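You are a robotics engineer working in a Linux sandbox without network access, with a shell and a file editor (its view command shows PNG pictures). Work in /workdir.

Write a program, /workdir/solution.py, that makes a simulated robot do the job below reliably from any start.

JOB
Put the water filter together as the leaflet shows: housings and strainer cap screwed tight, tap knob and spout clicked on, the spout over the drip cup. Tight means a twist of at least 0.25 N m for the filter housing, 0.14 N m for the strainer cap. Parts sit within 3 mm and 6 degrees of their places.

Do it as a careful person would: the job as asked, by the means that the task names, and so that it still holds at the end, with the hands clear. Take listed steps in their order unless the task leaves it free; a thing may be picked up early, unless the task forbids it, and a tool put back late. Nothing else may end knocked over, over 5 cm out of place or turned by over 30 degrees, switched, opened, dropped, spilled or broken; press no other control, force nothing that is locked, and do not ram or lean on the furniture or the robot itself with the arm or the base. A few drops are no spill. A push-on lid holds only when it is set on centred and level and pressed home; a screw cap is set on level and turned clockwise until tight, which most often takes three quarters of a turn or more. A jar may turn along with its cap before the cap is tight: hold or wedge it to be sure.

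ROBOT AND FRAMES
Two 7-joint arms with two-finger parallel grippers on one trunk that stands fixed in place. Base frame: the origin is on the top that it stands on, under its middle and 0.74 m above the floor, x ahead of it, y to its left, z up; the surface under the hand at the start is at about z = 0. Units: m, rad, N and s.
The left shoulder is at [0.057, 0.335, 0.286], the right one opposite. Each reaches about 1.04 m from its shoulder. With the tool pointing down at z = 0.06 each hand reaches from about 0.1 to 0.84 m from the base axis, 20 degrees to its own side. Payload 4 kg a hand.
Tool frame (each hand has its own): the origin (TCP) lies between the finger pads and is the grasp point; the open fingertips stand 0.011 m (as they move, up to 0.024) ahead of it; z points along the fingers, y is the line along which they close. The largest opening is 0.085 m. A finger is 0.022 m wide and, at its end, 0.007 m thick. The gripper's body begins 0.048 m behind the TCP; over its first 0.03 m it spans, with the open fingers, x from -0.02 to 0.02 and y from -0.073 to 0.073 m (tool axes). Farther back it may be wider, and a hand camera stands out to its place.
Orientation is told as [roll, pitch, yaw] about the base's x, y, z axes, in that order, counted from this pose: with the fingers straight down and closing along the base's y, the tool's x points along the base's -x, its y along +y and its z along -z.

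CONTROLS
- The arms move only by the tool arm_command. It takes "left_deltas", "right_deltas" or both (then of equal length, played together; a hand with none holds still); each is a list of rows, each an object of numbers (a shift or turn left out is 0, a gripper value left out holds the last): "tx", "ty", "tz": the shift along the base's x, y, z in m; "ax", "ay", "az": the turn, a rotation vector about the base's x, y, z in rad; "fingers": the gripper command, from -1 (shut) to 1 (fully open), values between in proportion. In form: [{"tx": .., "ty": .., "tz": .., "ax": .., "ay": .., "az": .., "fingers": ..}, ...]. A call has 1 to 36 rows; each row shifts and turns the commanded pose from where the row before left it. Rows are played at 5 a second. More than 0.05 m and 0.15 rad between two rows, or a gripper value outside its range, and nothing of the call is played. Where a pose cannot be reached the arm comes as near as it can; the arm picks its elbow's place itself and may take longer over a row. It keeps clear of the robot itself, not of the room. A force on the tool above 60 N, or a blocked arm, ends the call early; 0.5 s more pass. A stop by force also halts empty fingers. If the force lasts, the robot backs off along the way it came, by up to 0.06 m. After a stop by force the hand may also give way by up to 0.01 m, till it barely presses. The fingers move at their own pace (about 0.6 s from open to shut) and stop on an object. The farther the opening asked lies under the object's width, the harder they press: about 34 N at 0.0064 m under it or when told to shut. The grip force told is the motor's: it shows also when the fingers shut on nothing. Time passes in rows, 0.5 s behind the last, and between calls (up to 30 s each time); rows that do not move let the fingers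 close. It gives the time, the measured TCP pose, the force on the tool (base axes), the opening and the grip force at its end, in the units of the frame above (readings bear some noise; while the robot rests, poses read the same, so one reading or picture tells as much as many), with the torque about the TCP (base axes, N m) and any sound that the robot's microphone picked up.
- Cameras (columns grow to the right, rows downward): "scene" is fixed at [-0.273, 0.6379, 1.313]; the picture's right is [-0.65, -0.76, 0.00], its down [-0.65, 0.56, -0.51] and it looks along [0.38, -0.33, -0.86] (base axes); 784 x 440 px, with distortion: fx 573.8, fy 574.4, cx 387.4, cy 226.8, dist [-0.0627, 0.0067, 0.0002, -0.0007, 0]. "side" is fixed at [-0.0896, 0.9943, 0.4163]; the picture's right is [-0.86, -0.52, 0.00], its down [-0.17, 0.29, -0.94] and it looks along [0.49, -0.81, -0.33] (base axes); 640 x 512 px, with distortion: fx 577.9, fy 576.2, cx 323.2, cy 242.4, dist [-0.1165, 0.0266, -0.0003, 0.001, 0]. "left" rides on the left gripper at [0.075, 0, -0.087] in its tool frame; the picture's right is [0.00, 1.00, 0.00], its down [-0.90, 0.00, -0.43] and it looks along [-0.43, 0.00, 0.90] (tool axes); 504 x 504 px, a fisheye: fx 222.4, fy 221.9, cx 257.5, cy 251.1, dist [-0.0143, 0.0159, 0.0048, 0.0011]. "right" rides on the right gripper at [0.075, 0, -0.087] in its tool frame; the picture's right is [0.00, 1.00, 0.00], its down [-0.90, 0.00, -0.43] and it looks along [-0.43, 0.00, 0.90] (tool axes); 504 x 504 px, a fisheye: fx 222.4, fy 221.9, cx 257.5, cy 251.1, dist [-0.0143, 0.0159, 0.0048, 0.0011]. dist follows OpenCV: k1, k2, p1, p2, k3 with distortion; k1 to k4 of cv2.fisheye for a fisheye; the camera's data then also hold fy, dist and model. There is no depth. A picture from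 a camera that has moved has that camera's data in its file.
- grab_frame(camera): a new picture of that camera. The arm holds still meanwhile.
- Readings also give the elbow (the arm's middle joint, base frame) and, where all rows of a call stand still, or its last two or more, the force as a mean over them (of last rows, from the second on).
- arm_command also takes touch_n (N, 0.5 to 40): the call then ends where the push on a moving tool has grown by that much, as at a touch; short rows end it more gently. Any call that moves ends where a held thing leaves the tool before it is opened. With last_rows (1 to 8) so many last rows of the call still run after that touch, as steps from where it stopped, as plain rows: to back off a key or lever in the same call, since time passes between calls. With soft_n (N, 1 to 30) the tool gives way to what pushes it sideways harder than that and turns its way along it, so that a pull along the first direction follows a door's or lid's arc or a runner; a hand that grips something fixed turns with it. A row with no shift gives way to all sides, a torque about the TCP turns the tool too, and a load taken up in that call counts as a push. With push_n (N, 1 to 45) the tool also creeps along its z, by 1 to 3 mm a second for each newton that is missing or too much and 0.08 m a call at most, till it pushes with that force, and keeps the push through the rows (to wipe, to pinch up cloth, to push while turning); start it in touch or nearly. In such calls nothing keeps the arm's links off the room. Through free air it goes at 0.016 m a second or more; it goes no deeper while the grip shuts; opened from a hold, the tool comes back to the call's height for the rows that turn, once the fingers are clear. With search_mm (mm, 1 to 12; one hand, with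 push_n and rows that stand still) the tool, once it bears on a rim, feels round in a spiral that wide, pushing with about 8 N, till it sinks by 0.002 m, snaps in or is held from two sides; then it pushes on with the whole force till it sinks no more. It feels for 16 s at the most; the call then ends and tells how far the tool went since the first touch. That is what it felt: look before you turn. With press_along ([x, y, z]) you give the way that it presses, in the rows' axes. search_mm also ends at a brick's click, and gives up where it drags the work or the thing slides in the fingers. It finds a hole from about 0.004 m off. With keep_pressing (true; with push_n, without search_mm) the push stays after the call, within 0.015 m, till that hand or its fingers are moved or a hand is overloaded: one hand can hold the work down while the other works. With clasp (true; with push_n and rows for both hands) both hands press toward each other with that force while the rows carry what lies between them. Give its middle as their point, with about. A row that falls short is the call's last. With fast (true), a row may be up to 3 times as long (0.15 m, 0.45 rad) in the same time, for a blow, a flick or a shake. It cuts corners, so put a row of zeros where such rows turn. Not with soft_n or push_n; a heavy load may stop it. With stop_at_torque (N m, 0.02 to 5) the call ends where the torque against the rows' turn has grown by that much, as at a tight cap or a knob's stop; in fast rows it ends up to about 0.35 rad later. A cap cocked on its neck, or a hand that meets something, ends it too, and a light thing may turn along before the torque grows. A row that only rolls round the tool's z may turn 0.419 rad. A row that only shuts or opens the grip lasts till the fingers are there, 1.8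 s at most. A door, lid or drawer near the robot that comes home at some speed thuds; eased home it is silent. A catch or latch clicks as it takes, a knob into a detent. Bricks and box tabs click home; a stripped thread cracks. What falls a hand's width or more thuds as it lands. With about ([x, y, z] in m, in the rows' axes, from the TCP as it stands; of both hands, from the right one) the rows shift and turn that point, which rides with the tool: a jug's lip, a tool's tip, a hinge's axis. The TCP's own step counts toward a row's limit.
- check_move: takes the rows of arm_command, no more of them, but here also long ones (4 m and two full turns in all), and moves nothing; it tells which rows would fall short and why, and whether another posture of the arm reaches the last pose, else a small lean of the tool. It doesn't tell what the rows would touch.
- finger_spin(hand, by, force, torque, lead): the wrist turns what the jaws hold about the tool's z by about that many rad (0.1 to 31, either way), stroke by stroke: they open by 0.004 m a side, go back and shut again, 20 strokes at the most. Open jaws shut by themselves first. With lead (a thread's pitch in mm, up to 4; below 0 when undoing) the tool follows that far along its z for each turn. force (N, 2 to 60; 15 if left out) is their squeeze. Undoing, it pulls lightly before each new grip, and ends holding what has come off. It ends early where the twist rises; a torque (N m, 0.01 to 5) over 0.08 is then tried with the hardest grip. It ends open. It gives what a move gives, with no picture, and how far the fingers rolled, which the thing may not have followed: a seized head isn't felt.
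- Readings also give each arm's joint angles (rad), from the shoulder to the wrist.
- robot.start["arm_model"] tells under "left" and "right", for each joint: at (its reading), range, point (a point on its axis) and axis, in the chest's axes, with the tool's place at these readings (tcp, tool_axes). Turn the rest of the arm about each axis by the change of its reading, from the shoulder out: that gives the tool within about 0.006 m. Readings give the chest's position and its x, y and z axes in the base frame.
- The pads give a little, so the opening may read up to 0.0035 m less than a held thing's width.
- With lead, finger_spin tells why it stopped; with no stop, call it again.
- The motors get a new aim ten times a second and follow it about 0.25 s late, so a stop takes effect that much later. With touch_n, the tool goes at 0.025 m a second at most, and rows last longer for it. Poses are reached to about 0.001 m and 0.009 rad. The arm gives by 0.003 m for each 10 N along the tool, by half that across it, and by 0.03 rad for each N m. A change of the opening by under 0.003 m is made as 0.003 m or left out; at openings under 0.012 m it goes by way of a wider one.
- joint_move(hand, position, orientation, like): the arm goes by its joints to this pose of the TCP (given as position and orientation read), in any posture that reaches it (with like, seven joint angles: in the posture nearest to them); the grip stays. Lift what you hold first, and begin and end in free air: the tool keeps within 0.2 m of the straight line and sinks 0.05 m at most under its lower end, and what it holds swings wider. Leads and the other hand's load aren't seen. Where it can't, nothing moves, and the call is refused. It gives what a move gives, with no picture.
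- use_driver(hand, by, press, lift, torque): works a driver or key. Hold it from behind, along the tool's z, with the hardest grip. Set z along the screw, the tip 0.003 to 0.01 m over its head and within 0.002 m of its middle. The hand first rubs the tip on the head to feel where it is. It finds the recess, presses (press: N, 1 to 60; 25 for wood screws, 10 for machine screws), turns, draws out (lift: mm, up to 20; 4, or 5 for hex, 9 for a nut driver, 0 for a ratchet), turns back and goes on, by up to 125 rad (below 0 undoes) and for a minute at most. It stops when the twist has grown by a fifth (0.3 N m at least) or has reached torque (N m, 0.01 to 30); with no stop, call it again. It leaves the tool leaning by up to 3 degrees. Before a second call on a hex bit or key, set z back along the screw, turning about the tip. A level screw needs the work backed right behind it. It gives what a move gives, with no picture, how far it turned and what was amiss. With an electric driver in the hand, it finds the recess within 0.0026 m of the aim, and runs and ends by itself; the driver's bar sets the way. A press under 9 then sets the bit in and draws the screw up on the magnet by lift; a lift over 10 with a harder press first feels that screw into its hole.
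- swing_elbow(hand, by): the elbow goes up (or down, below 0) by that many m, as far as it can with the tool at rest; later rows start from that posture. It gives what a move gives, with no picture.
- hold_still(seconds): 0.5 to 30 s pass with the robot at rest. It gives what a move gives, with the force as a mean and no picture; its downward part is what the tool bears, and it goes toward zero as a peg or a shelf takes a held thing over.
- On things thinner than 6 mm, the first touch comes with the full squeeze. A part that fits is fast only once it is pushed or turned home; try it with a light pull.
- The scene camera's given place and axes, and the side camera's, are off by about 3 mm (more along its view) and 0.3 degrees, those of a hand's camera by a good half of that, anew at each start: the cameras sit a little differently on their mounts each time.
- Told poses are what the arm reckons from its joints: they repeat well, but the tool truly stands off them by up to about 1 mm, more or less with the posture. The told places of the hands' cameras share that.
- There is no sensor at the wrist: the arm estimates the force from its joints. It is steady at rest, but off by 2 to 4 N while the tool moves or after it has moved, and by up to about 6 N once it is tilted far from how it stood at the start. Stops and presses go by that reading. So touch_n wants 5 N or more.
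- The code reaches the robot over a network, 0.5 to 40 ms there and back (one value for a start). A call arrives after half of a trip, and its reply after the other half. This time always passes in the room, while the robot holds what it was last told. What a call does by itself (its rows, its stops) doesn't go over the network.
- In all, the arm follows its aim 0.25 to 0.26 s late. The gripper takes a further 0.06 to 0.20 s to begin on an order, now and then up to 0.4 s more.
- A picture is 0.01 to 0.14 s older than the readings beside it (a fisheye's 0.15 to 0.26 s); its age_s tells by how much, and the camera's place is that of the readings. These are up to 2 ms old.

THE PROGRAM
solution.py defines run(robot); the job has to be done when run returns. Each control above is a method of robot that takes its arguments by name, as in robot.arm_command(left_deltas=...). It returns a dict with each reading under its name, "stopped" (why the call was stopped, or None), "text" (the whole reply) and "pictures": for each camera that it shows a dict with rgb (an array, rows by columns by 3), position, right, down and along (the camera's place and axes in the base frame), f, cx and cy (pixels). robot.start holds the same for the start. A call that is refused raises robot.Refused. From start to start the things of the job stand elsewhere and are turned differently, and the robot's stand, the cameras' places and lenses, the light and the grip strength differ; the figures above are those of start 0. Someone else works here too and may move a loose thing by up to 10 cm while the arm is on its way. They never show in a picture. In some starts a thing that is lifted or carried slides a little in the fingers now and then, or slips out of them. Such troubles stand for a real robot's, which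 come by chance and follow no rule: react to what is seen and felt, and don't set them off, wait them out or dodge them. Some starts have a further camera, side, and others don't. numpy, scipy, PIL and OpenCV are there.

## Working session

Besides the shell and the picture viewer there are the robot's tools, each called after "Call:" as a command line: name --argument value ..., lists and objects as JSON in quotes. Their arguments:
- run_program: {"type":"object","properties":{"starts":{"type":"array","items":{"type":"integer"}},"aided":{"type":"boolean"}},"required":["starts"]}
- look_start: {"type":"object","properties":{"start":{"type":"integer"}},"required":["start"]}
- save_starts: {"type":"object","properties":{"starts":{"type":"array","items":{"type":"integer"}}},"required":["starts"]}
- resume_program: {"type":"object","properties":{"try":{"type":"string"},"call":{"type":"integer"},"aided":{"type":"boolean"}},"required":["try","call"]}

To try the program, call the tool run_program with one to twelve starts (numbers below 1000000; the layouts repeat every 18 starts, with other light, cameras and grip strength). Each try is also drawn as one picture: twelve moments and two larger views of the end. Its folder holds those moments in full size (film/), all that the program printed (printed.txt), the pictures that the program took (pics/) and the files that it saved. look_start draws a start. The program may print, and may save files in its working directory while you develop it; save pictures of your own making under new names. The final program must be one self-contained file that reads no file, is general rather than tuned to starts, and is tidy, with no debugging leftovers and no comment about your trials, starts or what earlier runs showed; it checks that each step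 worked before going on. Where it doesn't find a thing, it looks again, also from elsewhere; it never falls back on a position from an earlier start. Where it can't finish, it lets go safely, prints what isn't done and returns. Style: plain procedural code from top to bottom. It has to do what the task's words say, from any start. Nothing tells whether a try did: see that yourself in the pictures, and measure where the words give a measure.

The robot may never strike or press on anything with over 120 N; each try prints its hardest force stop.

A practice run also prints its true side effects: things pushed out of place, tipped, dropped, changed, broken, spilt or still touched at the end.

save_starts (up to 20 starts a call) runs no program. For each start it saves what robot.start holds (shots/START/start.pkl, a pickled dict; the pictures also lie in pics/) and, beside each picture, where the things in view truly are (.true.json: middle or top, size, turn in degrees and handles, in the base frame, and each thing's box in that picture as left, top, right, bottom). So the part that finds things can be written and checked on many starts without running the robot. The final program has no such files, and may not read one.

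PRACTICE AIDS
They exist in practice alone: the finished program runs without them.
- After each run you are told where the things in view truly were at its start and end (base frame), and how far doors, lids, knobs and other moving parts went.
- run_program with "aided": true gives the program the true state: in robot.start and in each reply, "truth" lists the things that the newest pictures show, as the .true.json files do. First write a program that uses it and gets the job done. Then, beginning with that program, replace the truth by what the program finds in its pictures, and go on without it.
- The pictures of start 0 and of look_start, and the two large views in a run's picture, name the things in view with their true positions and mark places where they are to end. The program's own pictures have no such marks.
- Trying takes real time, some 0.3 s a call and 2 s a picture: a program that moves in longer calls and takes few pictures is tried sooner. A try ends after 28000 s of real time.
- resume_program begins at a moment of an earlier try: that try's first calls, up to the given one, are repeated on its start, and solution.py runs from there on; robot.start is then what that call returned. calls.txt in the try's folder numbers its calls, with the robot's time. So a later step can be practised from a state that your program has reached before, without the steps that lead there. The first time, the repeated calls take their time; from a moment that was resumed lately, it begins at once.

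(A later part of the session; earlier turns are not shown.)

```bash
cd /workdir; wc -l src/*.py dev/*.py dev/*.sh; ls runs | tail -20
```

```text
   199 src/a_core.py
   143 src/b_things.py
   227 src/c_vision.py
   118 src/d_find.py
   162 src/e_move.py
   129 src/g_plan.py
   167 src/h_look.py
   297 src/j_job.py
    73 dev/ba.py
    64 dev/ba2.py
    23 dev/crop.py
    15 dev/e1.py
    20 dev/e10.py
    78 dev/e11.py
    82 dev/e12.py
    21 dev/e13.py
    40 dev/e2.py
    66 dev/e3.py
    12 dev/e4.py
    25 dev/e5.py
    21 dev/e6.py
    25 dev/e7.py
    24 dev/e8.py
    19 dev/e9.py
    28 dev/kin.py
    13 dev/lay.py
    27 dev/leaf.py
    32 dev/lib0.py
    90 dev/lib1.py
    26 dev/m1.py
    54 dev/m2.py
    39 dev/off.py
     7 dev/ov.py
    33 dev/rep.py
    12 dev/s1.py
    16 dev/sheet.py
     9 dev/sv.py
    14 dev/t1.py
     8 dev/t10.py
    15 dev/t11.py
     8 dev/t12.py
    14 dev/t13.py
    11 dev/t14.py
     9 dev/t1b.py
    20 dev/t2.py
    23 dev/t3.py
     7 dev/t4.py
    23 dev/t5.py
    23 dev/t6.py
     9 dev/t7.py
    16 dev/t8.py
    30 dev/t9.py
    21 dev/trk.py
    42 dev/ut.py
     6 dev/v.py
   149 dev/z_debug.py
     9 dev/build.sh
     3 dev/lg.sh
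     2 dev/mk.sh
  2898 total
013_start16
013_start17
013_start2
013_start3
013_start4
013_start5
013_start6
013_start7
013_start9
014_start12
015_start12
015_start30
015_start48
016_start12
016_start30
017_start12
018_start0
018_start12
018_start3
018_start5
```

```bash
cd /workdir; cat src/a_core.py src/b_things.py
```

```text
"""Puts the water filter together, step by step as on its leaflet.

Both hand cameras survey the table. Every thing is found by fitting its outline to the pictures,
and is looked at again just before it is gripped, while it is held and after it is let go.
"""
import itertools

import cv2
import numpy as np
from scipy.spatial.transform import Rotation

X, Y, Z = np.eye(3)
HANDS = ('left', 'right')
DOWN = np.diag([-1., 1., -1.])
OPEN = .0853

# What is known of the robot and the room; run() fills it.
W = {}


# ---------------------------------------------------------------- geometry

def unit(v):
    return v / (np.linalg.norm(v, axis=-1, keepdims=True) + 1e-12)


def spin(axis, angle):
    """Rotation matrices about one axis, for any array of angles."""
    cross = np.cross(np.eye(3), axis)
    angle = np.asarray(angle, float)[..., None, None]
    return np.eye(3) + np.sin(angle) * cross + (1 - np.cos(angle)) * (cross @ cross)


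def turn(vector):
    return Rotation.from_rotvec(vector).as_matrix()


def turn_between(a, b):
    return Rotation.from_matrix(b @ a.T).as_rotvec()


def circle(n):
    return np.arange(n) * 2 * np.pi / n


def pose(p=(0, 0, 0), R=np.eye(3)):
    """4 x 4 poses from positions and rotations, which may be stacked."""
    p = np.asarray(p, float)
    T = np.zeros(np.broadcast_shapes(p.shape[:-1], R.shape[:-2]) + (4, 4))
    T[..., :3, :3], T[..., :3, 3], T[..., 3, 3] = R, p, 1
    return T


def carry(T, points):
    """Points given in the frame T, in the frame that T is given in."""
    return np.asarray(points, float) @ np.swapaxes(T[..., :3, :3], -1, -2) + T[..., None, :3, 3]


def shifted(T, shift):
    moved = T.copy()
    moved[..., :3, 3] += shift
    return moved


def raised(T, height):
    return shifted(T, np.multiply.outer(height, Z))


def backed(T, distance):
    """Tool poses drawn back along the fingers."""
    return shifted(T, -T[..., :3, 2] * np.asarray(distance)[..., None])


def apart(a, b):
    return np.linalg.norm(a[..., :3, 3] - b[..., :3, 3], axis=-1)


def box(centre, half, R=np.eye(3)):
    return pose(centre, R), np.array(half, float)


def rod(a, b, radius):
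    a, b = np.array(a, float), np.array(b, float)
    axis = unit(b - a)
    side = unit(np.cross(axis, (.3, .5, .7)))
    frame = pose((a + b) / 2, np.c_[side, np.cross(axis, side), axis])
    return frame, np.array([radius, np.linalg.norm(b - a) / 2])


def post(x, y, low, high, radius):
    return rod((x, y, low), (x, y, high), radius)


def gap(points, solids, far=.12):
    """Distance from each point to the nearest box or rod, negative inside; capped at far."""
    flat = points.reshape(-1, 3).astype(np.float32)
    nearest = np.full(len(flat), far, np.float32)
    for T, half in solids:
        extent = np.abs(T[:3, :3]) @ half[[0, -2, -1]] + far
        near = np.flatnonzero(np.abs(flat[:, 1] - T[1, 3]) < extent[1])
        near = near[(np.abs(flat[near, 0] - T[0, 3]) < extent[0]) & (flat[near, 2] - T[2, 3] < extent[2])]
        local = np.abs(T[:3, :3].T @ (flat[near] - T[:3, 3]).T)
        if len(half) == 2:
            local = np.stack([np.hypot(local[0], local[1]), local[2]])
        out = local - half[:, None]
        distance = np.sqrt((np.maximum(out, 0) ** 2).sum(0)) + np.minimum(out.max(0), 0)
        nearest[near] = np.minimum(nearest[near], distance)
    return nearest.reshape(points.shape[:-1])


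# ---------------------------------------------------------------- the robot's build

UPPER_ARM, FOREARM, WRIST = .4208, .3143, .3095
TRUNK = [post(0, 0, 0, .09, .05), box((-.022, 0, .101), (.099, .032, .013)),
         rod((0, 0, .11), (-.19, 0, .84), .019), post(.06, .33, 0, .34, .05), post(.06, -.33, 0, .34, .05)]


def load_arms(start):
    chest = np.array(start['chest position'])
    W['arm'] = {}
    for hand, side in zip(HANDS, (1, -1)):
        model = start['arm_model'][hand]
        axes = Rotation.from_matrix(np.array(model['tool_axes']).T).as_matrix()
        W['arm'][hand] = dict(at=np.array(model['at']), range=np.array(model['range']),
                              point=chest + model['point'], axis=unit(np.array(model['axis'])),
                              tool=pose(chest + model['tcp'], axes), side=side,
                              shoulder=chest + (.06, .33 * side, 0),
                              sign=np.array([-side, 1, side, 1, side, 1, side]))


def forward(hand, q):
    """The tool's pose and the elbow's place for stacked joint angles."""
    arm = W['arm'][hand]
    T = np.eye(4)
    for i, (point, axis) in enumerate(zip(arm['point'], arm['axis'])):
        R = spin(axis, q[..., i] - arm['at'][i])
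        T = T @ pose(point - R @ point, R)
        if i == 3:
            elbow = carry(T, [point])[..., 0, :]
    return T @ arm['tool'], elbow


def inverse(hand, T):
    """Joint angles with the elbow up, and how far they keep from their limits (below 0: out of reach)."""
    arm = W['arm'][hand]
    R, aim = T[..., :3, :3], T[..., :3, 3]
    for _ in range(3):
        d = aim - WRIST * R[..., 2] - arm['shoulder']
        bend = np.arccos(np.clip(((d * d).sum(-1) - UPPER_ARM ** 2 - FOREARM ** 2) / (2 * UPPER_ARM * FOREARM), -1, 1))
        pan = np.arctan2(d[..., 1], d[..., 0])
        lean = (np.arctan2(np.hypot(d[..., 0], d[..., 1]), d[..., 2])
                - np.arctan2(FOREARM * np.sin(bend), UPPER_ARM + FOREARM * np.cos(bend)))
        rest = np.swapaxes(spin(Z, pan) @ spin(Y, lean + bend), -1, -2) @ R @ np.diag([-1., -1., 1.])
        flip = np.where(rest[..., 0, 2] < 0, -1, 1)
        q = arm['sign'] * np.stack([pan, lean, 0 * pan, bend,
                                    np.arctan2(flip * rest[..., 1, 2], flip * rest[..., 0, 2]),
                                    flip * np.arccos(np.clip(rest[..., 2, 2], -1, 1)),
                                    np.arctan2(flip * rest[..., 2, 1], -flip * rest[..., 2, 0])], -1)
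        miss = T[..., :3, 3] - forward(hand, q)[0][..., :3, 3]
        aim = aim + miss
    slack = np.minimum(q - arm['range'][:, 0], arm['range'][:, 1] - q).min(-1)
    return q, np.minimum(slack, bend - .35) - (np.linalg.norm(miss, axis=-1) > .003)


def tip(width):
    """How far the fingertips stand ahead of the TCP at this opening."""
    return .024 - .057 * (.995 - np.sqrt(1 - (width / .114 - .1) ** 2))


def finger_balls(width):
    """Balls (x, y, z, radius in the tool frame) that cover the two finger pads."""
    y, z = width / 2, tip(width)
    balls = [(x, y + out, z, 0) for x in (-.011, .011) for out in (0, .007)]
    balls += [(x, y + .0035, z - .0035, .0035) for x in (-.0075, 0, .0075)]
    balls += [(x, y + r, z - back, r) for x in (-.0065, .0065) for back, r in ((.011, .005), (.02, .0055), (.029, .0065))]
    return np.array(balls + [(a, -b, c, r) for a, b, c, r in balls])


def hand_balls(width):
    """Balls that cover the finger links, the gripper's body, the camera and the wrist."""
    y, z, wide = width / 2, tip(width), width / OPEN
    knuckle, crank = np.array([y + .017, z - .051]), np.array([.053 + .006 * wide, -.064 - .024 * wide])
    balls = [(x, *place, .0145) for x in (-.004, .004) for place in (knuckle, (knuckle + crank) / 2, crank)]
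    balls += [(0, y + .008, z - .041, .011), (0, .022, -.068, .021), (0, .03, -.092, .024),
              (-.05, .009, -.094, .015), (-.05, .009, -.11, .015), (.055, .026, -.152, .022), (.079, .006, -.1, .023)]
    balls += [(a, -b, c, r) for a, b, c, r in balls]
    balls += [(0, 0, -.068, .021), (.05, 0, -.125, .022), (0, 0, -.122, .042)]
    return np.array(balls + [(0, 0, back, .048) for back in (-.16, -.195, -.23, -.27, -.31)])


def robot_balls(hand, q, balls):
    """Centres and radii of the given tool-frame balls and of balls along the arm, for stacked joint angles."""
    T, elbow = forward(hand, q)
    wrist = T[..., :3, 3] - WRIST * T[..., :3, 2]
    links = [end[..., None, :] + np.linspace(first, 1, 6)[:, None] * (elbow - end)[..., None, :]
             for end, first in ((W['arm'][hand]['shoulder'], .36), (wrist, .16))]
    return np.concatenate([carry(T, balls[:, :3]), *links], -2), np.r_[balls[:, 3], [.058] * 12]


# ---------------------------------------------------------------- the things

# Weights on the logarithms of red, green and blue: the sum drops by about 1 on leaving that colour.
WHITE, PALE, BLACK, GREY = (0, 0, 2.5), (0, 0, 5), (0, -1.4, 0), (0, -2.5, 0)
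RED, TEAL, BLUE, BRASS, GREEN = (1.6, -1.6, 0), (-1.3, .6, .7), (-.6, -1.6, 2.2), (5, 1, -6), (-4, 8, -4)
PAPER, CHROME = (4, 0, 0), (4, -8, 4)


def outline(points, tangent, colour, face=(0, 0, 0), wall=(0, 0, 0), radius=0):
    """Rows of point, tangent, face normal, wall normal, colour and radius.

    A row is an edge in a picture if just one of face and wall is turned to the camera;
    a row with a radius is the side of a tube and always is.
    """
    return np.hstack([np.broadcast_to(np.array(a, float), (len(points), 3)) for a in (points, tangent, face, wall, colour)]
                     + [np.full((len(points), 1), radius)])


def rim(x, y, z, radius, colour, up=1, solid=True, n=28):
    """A circle with the colour inside it, or outside it if the radius is negative."""
    out = spin(Z, circle(n)) @ X
    return outline((x, y, z) + abs(radius) * out, np.sign(radius) * up * np.cross(Z, out), colour, up * Z, out * solid)


def tube(points, radius, colour):
    tangent = unit(np.gradient(points, axis=0))
    return np.vstack([outline(points, way * tangent, colour, radius=radius) for way in (1, -1)])


def drum(low, high, radius, colour):
    axis = np.linspace((0, 0, low + .003), (0, 0, high - .003), max(2, int((high - low) / .006)))
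    rounded = radius - .0003
    return np.vstack([rim(0, 0, high, rounded, colour), rim(0, 0, low, rounded, colour, -1), tube(axis, radius, colour)])


def hoop(z, radius, colour):
    """A band 3 mm wide around a drum, of which only the near half shows."""
    out = spin(Z, circle(16)) @ X
    return np.vstack([outline((z + up * .0015) * Z + radius * out, up * np.cross(Z, out), colour, wall=out) for up in (1, -1)])


def panel(x, y, z, half_x, half_y, colour, step, solid=False):
    rows = []
    for out, along in ((X, Y), (Y, -X), (-X, -Y), (-Y, X)):
        depth, length = np.abs([out, along]) @ (half_x, half_y, 0)
        offsets = np.linspace(-1, 1, max(2, int(2 * length / step)))[:, None] * (length - min(step, length) / 2)
        rows.append(outline((x, y, z) + out * depth + offsets * along, along, colour, Z, out * solid))
    return np.vstack(rows)


def reframe(rows, T):
    return np.hstack([carry(T, rows[:, :3]), (rows[:, 3:12].reshape(-1, 3) @ T[:3, :3].T).reshape(-1, 9), rows[:, 12:]])


def round_part(radius, length, rows, sure, **more):
    """sure: from this match on a picture surely shows it. holds: stretches of its axis to grip, with the width there."""
    half = length / 2
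    return dict(dict(radius=radius, half=half, outline=np.vstack(rows), sure=sure, solids=[post(0, 0, -half, half, radius)],
                     holds=[(max(-half, half - .023), half, 2 * radius)], opening=2 * radius + .011), **more)


def cartridge(colour, hole, sure):
    holes = [rim(0, 0, end * .047, .007, hole, end, False, 12) for end in (1, -1)]
    return round_part(.017, .095, [drum(-.047, .047, .0167, colour), *holes], sure, either_way=True)


# Places on the base, in its own frame: x runs along it, and z counts from the table.
DECK = .036
SOCKETS = [(x, .034) for x in (-.12, -.04, .04)]
NECK, TAP, CUP_RING, SPOUT_SOCKET = (-.12, -.05), (.04, -.05), (.13, -.038), (.13, .042)

# The spout's own frame stands at the foot of its stem, and its outlet lies toward -x.
GOOSENECK = np.array([(0, 0, z) for z in np.arange(.06, .1, .006)]
                     + [(-.03 + .03 * np.cos(a), 0, .101 + .03 * np.sin(a)) for a in np.linspace(0, np.pi / 2, 8)]
                     + [(x, 0, .131) for x in np.arange(-.036, -.062, -.006)]
                     + [(-.065 - .015 * np.sin(a), 0, .116 + .015 * np.cos(a)) for a in np.linspace(0, np.pi / 2, 5)]
                     + [(-.08, 0, z) for z in (.11, .104, .098)])
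SPOUT_ON_TRAY = pose((.101, -.06, .004), spin(Y, -.035))
BOARD = pose((.0765, 0, .1325), spin(Y, -np.pi / 3))

# A part's own frame stands at its middle, with z up as it is fitted.
KINDS = {
    'ring': round_part(.0275, .005, [tube(spin(Z, circle(32)) @ X * .025, .003, RED)], .5, either_way=True, opening=.015),
    'sediment cartridge': cartridge(WHITE, BLACK, .55),
    'carbon cartridge': cartridge(BLACK, GREY, .6),
    'mineral cartridge': cartridge(TEAL, BLACK, .45),
    'housing': round_part(.027, .106, [drum(.031, .053, .0272, WHITE), drum(-.053, -.035, .0272, WHITE),
                                       rim(0, 0, -.053, -.0225, WHITE, -1, False)], .45),
    'strainer': round_part(.0085, .032, [*[hoop(z, .0085, BRASS) for z in (-.013, 0, .013)],
                                         tube(np.outer((-.013, -.011, -.001, .001, .011, .013), Z), .0085, BRASS)],
                           .35, either_way=True, holds=[(-.016, .016, .017)], opening=.025,
                           blurred=drum(-.016, .008, .0085, BRASS)),
    'cap': round_part(.018, .03, [drum(-.0145, .0147, .0179, BLACK)], .6),
    'knob': round_part(.016, .022, [drum(-.0105, .011, .0157, BLUE)], .5),
    'cup': round_part(.024, .024, [rim(0, 0, .012, radius, WHITE, solid=False) for radius in (.024, -.0205)], .52),
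    'spout': dict(outline=np.vstack([tube(GOOSENECK, .0044, CHROME), drum(.02, .054, .0105, CHROME)[28:],
                                     rim(0, 0, .0535, .0108, CHROME, solid=False, n=48)]),
                  sure=.4, shiny=True, holds=[(.08, .107, .01), (.02, .052, .022)], opening=.034,
                  solids=[post(0, 0, 0, .056, .0115), post(0, 0, .056, .12, .006), post(-.08, 0, .09, .13, .006),
                          rod((0, 0, .11), (-.02, 0, .131), .007), rod((-.015, 0, .131), (-.08, 0, .131), .006)]),
    'base': dict(outline=np.vstack([panel(0, 0, DECK - .0037, .1667, .0771, PALE, .016, True),
                                    panel(-.04, -.0052, DECK, .0257, .0037, BLACK, .005),
                                    panel(.04, -.0052, DECK, .0257, .0037, TEAL, .005),
                                    *[rim(*place, .0536, .0182, GREY, solid=False, n=20) for place in SOCKETS],
                                    *[rim(*place, .0497, .0046, WHITE, n=12) for place in SOCKETS],
                                    rim(*NECK, .0575, .0092, GREY, solid=False, n=16),
                                    rim(*CUP_RING, .0388, .028, GREY),
                                    rim(*SPOUT_SOCKET, .052, .0064, BLACK, solid=False, n=16)]),
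                 solids=[box((0, 0, DECK / 2), (.1675, .0775, DECK / 2)), *[post(*s, DECK, .054, .022) for s in SOCKETS],
                         post(*NECK, DECK, .058, .014), post(*TAP, DECK, .048, .004), post(*CUP_RING, DECK, .041, .0285),
                         post(*SPOUT_SOCKET, DECK, .053, .011)]),
    'tray': dict(outline=panel(0, 0, .012, .14, .11, GREEN, .016),
                 solids=[box((0, 0, .002), (.14, .11, .002))]
                 + [box((s * .138, 0, .006), (.002, .11, .006)) for s in (1, -1)]
                 + [box((0, s * .108, .006), (.14, .002, .006)) for s in (1, -1)]),
    'rails': dict(solids=[box((0, side * .009, .0085), (.031, .002, .0045)) for side in (1, -1)]),
    'leaflet': dict(outline=reframe(np.vstack([panel(0, 0, 0, .153, .21, PAPER, .025),
                                               panel(-.1075, -.1005, 0, .0345, .0755, GREY, .008)]), BOARD),
                    solids=[(BOARD @ pose((0, 0, -.06)), np.array([.155, .212, .062]))]),
}


# The leaflet's steps: the part, what it is called, and its pose on the base when it is set on.
STEPS = ([('ring', f'sealing ring {n}', pose((*place, .0385))) for n, place in enumerate(SOCKETS, 1)]
         + [(f'{name} cartridge', f'{name} cartridge', pose((*place, .0835)))
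            for name, place in zip(('sediment', 'carbon', 'mineral'), SOCKETS)]
         + [('housing', f'housing {n}', pose((*place, .103))) for n, place in enumerate(SOCKETS, 1)]
         + [('strainer', 'mesh strainer', pose((*NECK, .052))), ('cap', 'strainer cap', pose((*NECK, .064))),
            ('knob', 'tap knob', pose((*TAP, .051))), ('cup', 'drip cup', pose((*CUP_RING, .048))),
            ('spout', 'spout', pose((*SPOUT_SOCKET, .0375), spin(Z, np.pi / 2)))])

# Pitch of each thread and the twist that shows that it is tight; both have the same number of turns.
THREADS, TURNS = {'housing': (.003, .45), 'cap': (.002, .33)}, 3
CLICKS = ('knob', 'spout')
# How far above its seat a part is let go, where the fingers cannot follow it down.
LET_GO = {'ring': .024, 'strainer': .004}


def solids_of(things, kinds=KINDS):
    return [(thing['pose'] @ T, half) for thing in things if thing['kind'] in kinds
            for T, half in KINDS[thing['kind']]['solids']]
```

```bash
cd /workdir; cat src/c_vision.py src/d_find.py
```

```text
# ---------------------------------------------------------------- pictures

def eye(view):
    """The camera's pose, corrected for how it sits on its mount."""
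    return view['told'] @ W['mount'][view['hand']]


def project(view, points):
    T = eye(view)
    x, y, z = np.moveaxis((points - T[:3, 3]) @ T[:3, :3], -1, 0)
    off = np.hypot(x, y) + 1e-9
    angle = np.minimum(np.arctan2(off, z), 1.5)
    scale = angle * np.polyval(view['lens'], angle ** 2) / off
    return np.stack([x * scale, y * scale], -1) * view['focus'] + view['middle']


def make_view(picture, hand, readings):
    """A picture with its camera's data, and with a fourth layer that is 0 where it shows the robot."""
    axes = Rotation.from_matrix(np.c_[picture['right'], picture['down'], picture['along']]).as_matrix()
    view = dict(hand=hand, told=pose(picture['position'], axes), lens=np.r_[picture['dist'][::-1], 1],
                focus=np.array([picture['f'], picture['fy']]), middle=np.array([picture['cx'], picture['cy']]) - .5)
    clear = np.zeros(picture['rgb'].shape[:2], np.uint8)
    cv2.circle(clear, view['middle'].astype(int), int(.475 * len(clear)), 1, -1)
    around = unit(np.array([d for d in itertools.product((-1, 0, 1), repeat=3) if any(d)]))
    for arm in HANDS:
        width = max(readings[arm + '_gripper_width'], 0)
        balls = np.vstack([finger_balls(width), hand_balls(width)])
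        balls = balls[balls[:, 2] > (-.09 if arm == hand else -1)]
        for centre, radius in zip(*robot_balls(arm, np.array(readings[arm + '_joint angles']), balls)):
            blot(clear, view, centre + (radius + .001) * around)
    for T, half in TRUNK:
        for z in np.linspace(-1, 1, 12):
            section = around * np.r_[half[[0, -2]], 0] + (0, 0, z * half[-1])
            blot(clear, view, carry(T, np.vstack([section, section + (0, 0, half[-1] / 6 * (z < 1))])))
    view['image'] = np.dstack([picture['rgb'], 255 * cv2.erode(clear, np.ones((3, 3)))])
    return view


def blot(mask, view, points):
    """Clears the part of the mask that a small convex body covers."""
    T = eye(view)
    if (unit(points - T[:3, 3]) @ T[:3, 2]).max() > .3:
        cv2.fillConvexPoly(mask, cv2.convexHull(project(view, points).round().astype(np.int32)), 0)


def pixels(view, where):
    """The colours at these places in a picture, kept above 0, and how far they are clear of the robot."""
    values = cv2.remap(view['image'], where[..., 0], where[..., 1], cv2.INTER_LINEAR).astype(np.float32)
    return values[..., :3] + 10, values[..., 3] / 255


def sample(view, points):
    return pixels(view, project(view, points).astype(np.float32))


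def silhouette(kind, T, camera):
    """The edges of a thing as seen from there: their places, outward directions and colours."""
    far = np.linalg.norm(camera - T[:3, 3]) > .32
    rows = reframe(KINDS[kind]['blurred' if far and 'blurred' in KINDS[kind] else 'outline'], T)
    back = unit(camera - rows[:, :3])
    facing = (rows[:, 6:9] * back).sum(1)
    shown = (rows[:, 15] > 0) | ((facing > 0) != ((rows[:, 9:12] * back).sum(1) > 0))
    out = np.cross(rows[:, 3:6], back) * np.where((facing > 0) | (rows[:, 15] > 0), 1, -1)[:, None]
    shown &= np.linalg.norm(out, axis=1) > .3
    out = unit(out[shown])
    return rows[shown, :3] + out * rows[shown, 15:], out, rows[shown, 12:15]


def fall(kind, change, colour):
    """How much a change in the picture looks like leaving this colour; on chrome any change counts a little."""
    amount = (change * colour).sum(-1)
    return np.maximum(amount, 2 * np.abs(change[..., 2])) if 'shiny' in KINDS[kind] else amount


def edges(thing, view, reach, others):
    """Looks across the thing's outline, reach pixels each way, for the edge in the picture.

    Gives for each point in plain sight its place, its outward direction, the size of a pixel there,
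    how many pixels farther out the edge lies and how clear that edge is.
    """
    camera = eye(view)[:3, 3]
    points, out, colour = silhouette(thing['kind'], thing['pose'], camera)
    distance = np.linalg.norm(camera - points, axis=1)
    line_of_sight = points[:, None] + np.geomspace(.006, .3, 22)[:, None] * ((camera - points) / distance[:, None])[:, None]
    keep = (gap(line_of_sight, others, .002) > .001).all(1) & (distance < .7)
    if not keep.any():
        return np.zeros((0, 3)), np.zeros((0, 3)), *np.zeros((3, 0))
    points, out, colour, pixel = points[keep], out[keep], colour[keep], distance[keep] / view['focus'][0]
    steps = np.arange(-reach - 2, reach + 2.1, .5)
    across, clear = sample(view, points[:, None] + steps[:, None] * (out * pixel[:, None])[:, None])
    drop = fall(thing['kind'], np.log(across[:, :-6] / across[:, 6:]), colour[:, None])
    change = across[:, 1:-5] - across[:, 5:-1] + across[:, 2:-4] - across[:, 4:-2]
    steps = steps[3:-3]
    level = (across[:, 1:-7] + across[:, 7:-1]) / 2
    before, top, after = [fall(thing['kind'], part / level, colour[:, None]) for part in (change[:, :-2], change[:, 1:-1], change[:, 2:])]
    merit = (top >= np.maximum(before, after)) * np.minimum(top, 1.6) * (1 - .4 * (steps[1:-1] / reach) ** 2)
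    i, at = np.arange(len(points)), merit.argmax(1)
    offset = steps[at + 1] + .25 * np.clip((after - before) / np.maximum(2 * top - before - after, 1e-6), -1, 1)[i, at]
    clarity = np.clip(drop[i, at + 1], 0, 1) * (merit[i, at] > 0) * clear[i, at + 1] * clear[i, at + 7]
    keep = clear[:, len(steps) // 2 - 1:len(steps) // 2 + 8].min(1) > .99
    return points[keep], out[keep], pixel[keep], offset[keep], clarity[keep]


def normal_equations(thing, view, reach, others, centre):
    """Least-squares terms for a shift of the thing and a turn about the centre.

    Wild points count little, and so does an offset that all edges share, since blur can cause that.
    """
    points, out, pixel, offset, clarity = edges(thing, view, reach, others)
    J = np.hstack([out, np.cross(points - centre, out)]) / pixel[:, None]
    weight = clarity ** 2 / (1 + (offset / (.35 * reach)) ** 2)
    weighted = J.T * weight - np.outer(weight @ J, weight) / (weight.sum() + 10)
    return weighted @ J, weighted @ offset


def fit(thing, views, spread, others=(), reaches=(5, 4, 3, 2, 2), frame=None):
    """Moves the thing onto its outline in the pictures, and gives how well it then matches (0 to 1).

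    spread tells how far it may be off: shifts along and turns about the axes of frame.
    """
    frame = pose(thing['pose'][:3, 3]) if frame is None else frame
    centre, axes = frame[:3, 3], np.kron(np.eye(2), frame[:3, :3])
    stiffness = axes @ np.diag(1 / np.square(spread)) @ axes.T
    moved = np.zeros(6)
    for reach in reaches:
        terms = [normal_equations(thing, view, reach, others, centre) for view in views]
        step = np.linalg.solve(stiffness + sum(t[0] for t in terms), sum(t[1] for t in terms) - stiffness @ moved)
        thing['pose'] = pose(centre + step[:3], turn(step[3:])) @ shifted(thing['pose'], -centre)
        centre, moved = centre + step[:3], moved + step
    return match(thing, views, others)


def match(thing, views, others=()):
    """The share of the thing's outline that the pictures bear out; what is hardly seen gets little."""
    found = seen = 0
    for view in views:
        _, _, pixel, offset, clarity = edges(thing, view, 2, others)
        weight = np.minimum(1, .0015 / pixel) ** 2
        found += (weight * clarity * np.exp(-(offset / 1.8) ** 2)).sum()
        seen += weight.sum()
    return found / (seen + 6)


def in_sight(thing, view, others):
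    """The share of the thing's outline that this picture could show."""
    return len(edges(thing, view, 2, others)[0]) / (len(silhouette(thing['kind'], thing['pose'], eye(view)[:3, 3])[0]) + 1)


def calibrate(thing, spread, views, others):
    """Finds how the hand cameras sit on their mounts, from views of one thing from many sides."""
    stiffness = np.diag(1 / np.square(np.r_[spread, np.tile((.001, .001, .002, .002, .002, .002), 2)]))
    moved = np.zeros(18)
    for hand, at in zip(HANDS, (6, 12)):
        moved[at:at + 6] = np.r_[W['mount'][hand][:3, 3], turn_between(np.eye(3), W['mount'][hand][:3, :3])]
    for reach in (4, 3, 2, 2, 2):
        A, b = stiffness.copy(), -stiffness @ moved
        centre = thing['pose'][:3, 3]
        for view in views:
            H, g = normal_equations(thing, view, reach, others, centre)
            R, lever = eye(view)[:3, :3], centre - eye(view)[:3, 3]
            J, at = np.eye(6, 18), 6 + 6 * HANDS.index(view['hand'])
            J[:, at:at + 6] = -np.block([[R, np.cross(R.T, lever).T], [np.zeros((3, 3)), R]])
            A, b = A + J.T @ H @ J, b + J.T @ g
        step = np.linalg.solve(A, b)
        moved += step
        thing['pose'] = pose(centre + step[:3], turn(step[3:6]) @ thing['pose'][:3, :3])
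        for hand, at in zip(HANDS, (6, 12)):
            W['mount'][hand] = pose(moved[at:at + 3], turn(moved[at + 3:at + 6]))


# ---------------------------------------------------------------- finding things

ON_TABLE = (.02, .02, .0002, .0005, .0005, .3)


def top_view(scan, height, cell):
    """The scanned area as seen from straight above, sharp for what lies at this height."""
    key = round(height / .006), cell
    if key not in scan['maps']:
        low, high = scan['area']
        cells = np.ceil((high - low) / cell / 6).astype(int)
        x, y = np.meshgrid(*[low[i] + (np.arange(cells[i]) * 6 + 2.5) * cell for i in (0, 1)], indexing='ij')
        points = np.stack([x, y, np.full_like(x, key[0] * .006)], -1)
        size = tuple(6 * cells[::-1])
        total, weights = 0, 1e-9
        for view in scan['views']:
            camera = eye(view)[:3, 3]
            sight = points[:, :, None] + np.linspace(.04, .7, 8)[:, None] * (camera - points)[:, :, None]
            weight = (gap(sight, scan['screens'], .002) > 0).all(-1) * unit(camera - points)[..., 2] ** 5
            where = cv2.resize(project(view, points).astype(np.float32), size)
            flat, clear = pixels(view, where)
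            weight = cv2.resize(weight.astype(np.float32), size) * clear * cv2.blur(clear, (9, 9)) ** 4
            if weight.max() > 0:
                usual = np.median(flat[::4, ::4][weight[::4, ::4] >= .2 * weight[::4, ::4].max()], 0)
                total, weights = total + np.log(flat / usual) * weight[..., None], weights + weight[..., None]
        scan['maps'][key] = cv2.GaussianBlur(total / weights, (0, 0), .6)
    return scan['maps'][key]


def candidates(kind, stances, scan, cell, count, taken=()):
    """The most likely poses of a thing in the scanned area; stances are its poses at x = y = 0."""
    shape = np.array(top_view(scan, 0, cell).shape[:2])
    best, which, levels = np.full(shape, -9, np.float32), np.zeros(shape, int), {}
    border = int(.36 / cell)
    for n, stance in enumerate(stances):
        points, out, colours = silhouette(kind, stance, np.array([.001, .002, 50]))
        chosen = np.linspace(0, len(points) - 1, min(len(points), 60)).astype(int)
        total = np.zeros(shape, np.float32)
        for point, way, colour in zip(points[chosen], out[chosen], colours[chosen]):
            key = round(point[2] / .006), tuple(colour)
            if key not in levels:
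                levels[key] = np.pad(top_view(scan, point[2], cell) @ colour.astype(np.float32), border, 'edge')
            (a, b), (c, d) = [border + np.round(point[:2] / cell + by * way[:2]).astype(int) for by in (-.8, 1.6)]
            drop = levels[key][a:a + shape[0], b:b + shape[1]] - levels[key][c:c + shape[0], d:d + shape[1]]
            total += np.clip(drop, -.3, .8, out=drop)
        total /= len(chosen) + 1
        which[total > best] = n
        best = np.maximum(best, total)
    places = np.dstack([*(scan['area'][0][:, None, None] + cell * np.indices(shape)), np.zeros(shape)])
    best[gap(places + stances[0][:3, 3], taken, .006) < .005] = -9
    found = []
    for _ in range(count):
        i, j = np.unravel_index(best.argmax(), shape)
        if best[i, j] > .08:
            found.append(shifted(stances[which[i, j]], places[i, j]))
        cv2.circle(best, (int(j), int(i)), 8, -9, -1)
    return found
def make_scan(views, low, high):
    return dict(views=views, area=np.array([low, high], float), maps={}, screens=solids_of(W['things'], ['leaflet']))


def things_of(kind):
    return [thing for thing in W['things'] if thing['kind'] == kind]


def covers(thing, p, margin=0.):
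    """Whether a point lies over the base or a tray."""
    half = KINDS[thing['kind']]['solids'][0][1]
    return (np.abs((p - thing['pose'][:3, 3]) @ thing['pose'][:3, :2]) < half[:2] + margin).all()


def floor_under(p):
    return max([0] + [height for kind, height in (('tray', .004), ('base', DECK)) for t in things_of(kind) if covers(t, p)])


def find_large(kind, scan, yaws, count=1):
    found = []
    for T in candidates(kind, pose(R=spin(Z, yaws)), scan, .005, count + 3):
        thing = dict(kind=kind, pose=T)
        thing['match'] = fit(thing, scan['views'], ON_TABLE, scan['screens'], (8, 6, 5, 4, 3, 2))
        found.append(thing)
    kept = []
    for thing in sorted(found, key=lambda t: -t['match']):
        if thing['match'] > .25 and all(np.linalg.norm(thing['pose'][:3, 3] - t['pose'][:3, 3]) > .2 for t in kept):
            kept.append(thing)
    return kept[:count]


def find_table(scan):
    """The table's two corners: on each side, the first long straight edge on the way out from the robot."""
    flat = top_view(scan, 0, .005)
    grid = [scan['area'][0, axis] + .005 * np.arange(flat.shape[axis]) for axis in (0, 1)]
    inner = np.array([(-.03, -.5), (.62, .38)])
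    corners = np.zeros((2, 2))
    for axis, other, share in ((0, 1, 65), (1, 0, 35)):
        band = np.moveaxis(flat, axis, 0)[:, (grid[other] > inner[0, other]) & (grid[other] < inner[1, other])]
        step, where = np.percentile(np.abs(band[2:] - band[:-2]).sum(-1), share, axis=1), grid[axis][1:-1]
        for side, beyond in enumerate((inner[0, axis] - where, where - inner[1, axis])):
            strength = step * (beyond > 0)
            corners[side, axis] = where[np.argmin(np.where(strength > .4 * strength.max(), beyond, 9))]
    return corners


def stances_of(kind):
    """The ways a part can rest on a level surface at height 0, in groups that are searched together."""
    spec, yaws = KINDS[kind], spin(Z, circle(64))
    if kind == 'ring':
        return [pose((0, 0, .0105))[None], pose((0, 0, .0025))[None]]
    if kind == 'spout':
        return [pose(R=yaws @ spin(Y, -.035)), pose((0, 0, .011), np.vstack([yaws @ spin(X, way * 1.62) for way in (1, -1)]))]
    return [pose((0, 0, spec['half']))[None], pose((0, 0, spec['radius']), yaws[:32:2] @ spin(Y, np.pi / 2))]


def rest_spread(thing):
    return ON_TABLE if abs(thing['pose'][2, 2]) > .9 else (.02, .02, .001, .015, .015, .3)


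def views_near(views, p):
    """The nearest few pictures in which the robot does not hide this place."""
    def remoteness(view):
        return np.linalg.norm(eye(view)[:3, 3] - p) + 1 - sample(view, p[None, None])[1][0, 0]
    return sorted(views, key=remoteness)[:5]


def settle(thing, views, others, reaches=(4, 3, 2, 2)):
    """Fits a resting part to the pictures, trying also the ways of resting that look much like this one."""
    T, floor = thing['pose'], floor_under(thing['pose'][:3, 3])
    options = [T]
    if thing['kind'] == 'housing':
        options.append(T @ pose(R=spin(X, np.pi)))
    if thing['kind'] == 'strainer':
        options += [shifted(stance, (*T[:2, 3], floor)) for group in stances_of('strainer') for stance in group[::2]]
    options = [dict(thing, pose=option) for option in options]
    for option in options:
        option['match'] = fit(option, views, rest_spread(option), others, reaches)
    thing.update(max(options, key=lambda option: option['match']))


def core(thing):
    """Points well inside the thing."""
    return np.vstack([carry(T, np.outer(np.linspace(-.8, .8, 5) * half[-1], Z)) for T, half in solids_of([thing])])


def screens(without=None):
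    """What can hide a thing from a camera."""
    return solids_of([thing for thing in W['things'] if thing is not without and thing['kind'] not in ('tray', 'rails')])


def has_room(thing):
    """Whether a part would be on the table there, and clear of all that is known."""
    inside = np.abs(core(thing)[:, :2] - W['table'].mean(0)) < np.ptp(W['table'], axis=0) / 2 - .025
    return (inside.all() and gap(core(thing), screens() + TRUNK).min() > .002
            and all(apart(thing['pose'], known['pose']) > .015 for known in things_of(thing['kind'])))


def find_parts(kind, scan, count, share):
    """Adds up to so many parts of one kind to the known things, if their match is this share of a sure one."""
    found = []
    for floor in (.002, DECK):
        solids = screens() + TRUNK
        guesses = [tray['pose'] @ pose(R=spin(Z, yaw)) @ SPOUT_ON_TRAY
                   for tray in things_of('tray') for yaw in (0, np.pi) if kind == 'spout']
        for stances in stances_of(kind) if len(found) < count else ():
            for T in candidates(kind, raised(stances, floor), scan, .0025, 3 * count + 7, solids):
                lift = floor_under(T[:3, 3]) - floor
                guesses += [raised(T, lift)] if abs(lift) < .01 else []
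        fitted = [dict(kind=kind, pose=T) for T in guesses]
        for thing in fitted:
            settle(thing, views_near(scan['views'], thing['pose'][:3, 3]), solids)
            thing['match'] -= .15 * sum(gone['kind'] == kind and apart(gone['pose'], thing['pose']) < .02 for gone in W['gone'])
        for thing in sorted(fitted, key=lambda t: -t['match']):
            if len(found) < count and thing['match'] > share * KINDS[kind]['sure'] and has_room(thing):
                found.append(thing)
                W['things'].append(thing)
    return found
```

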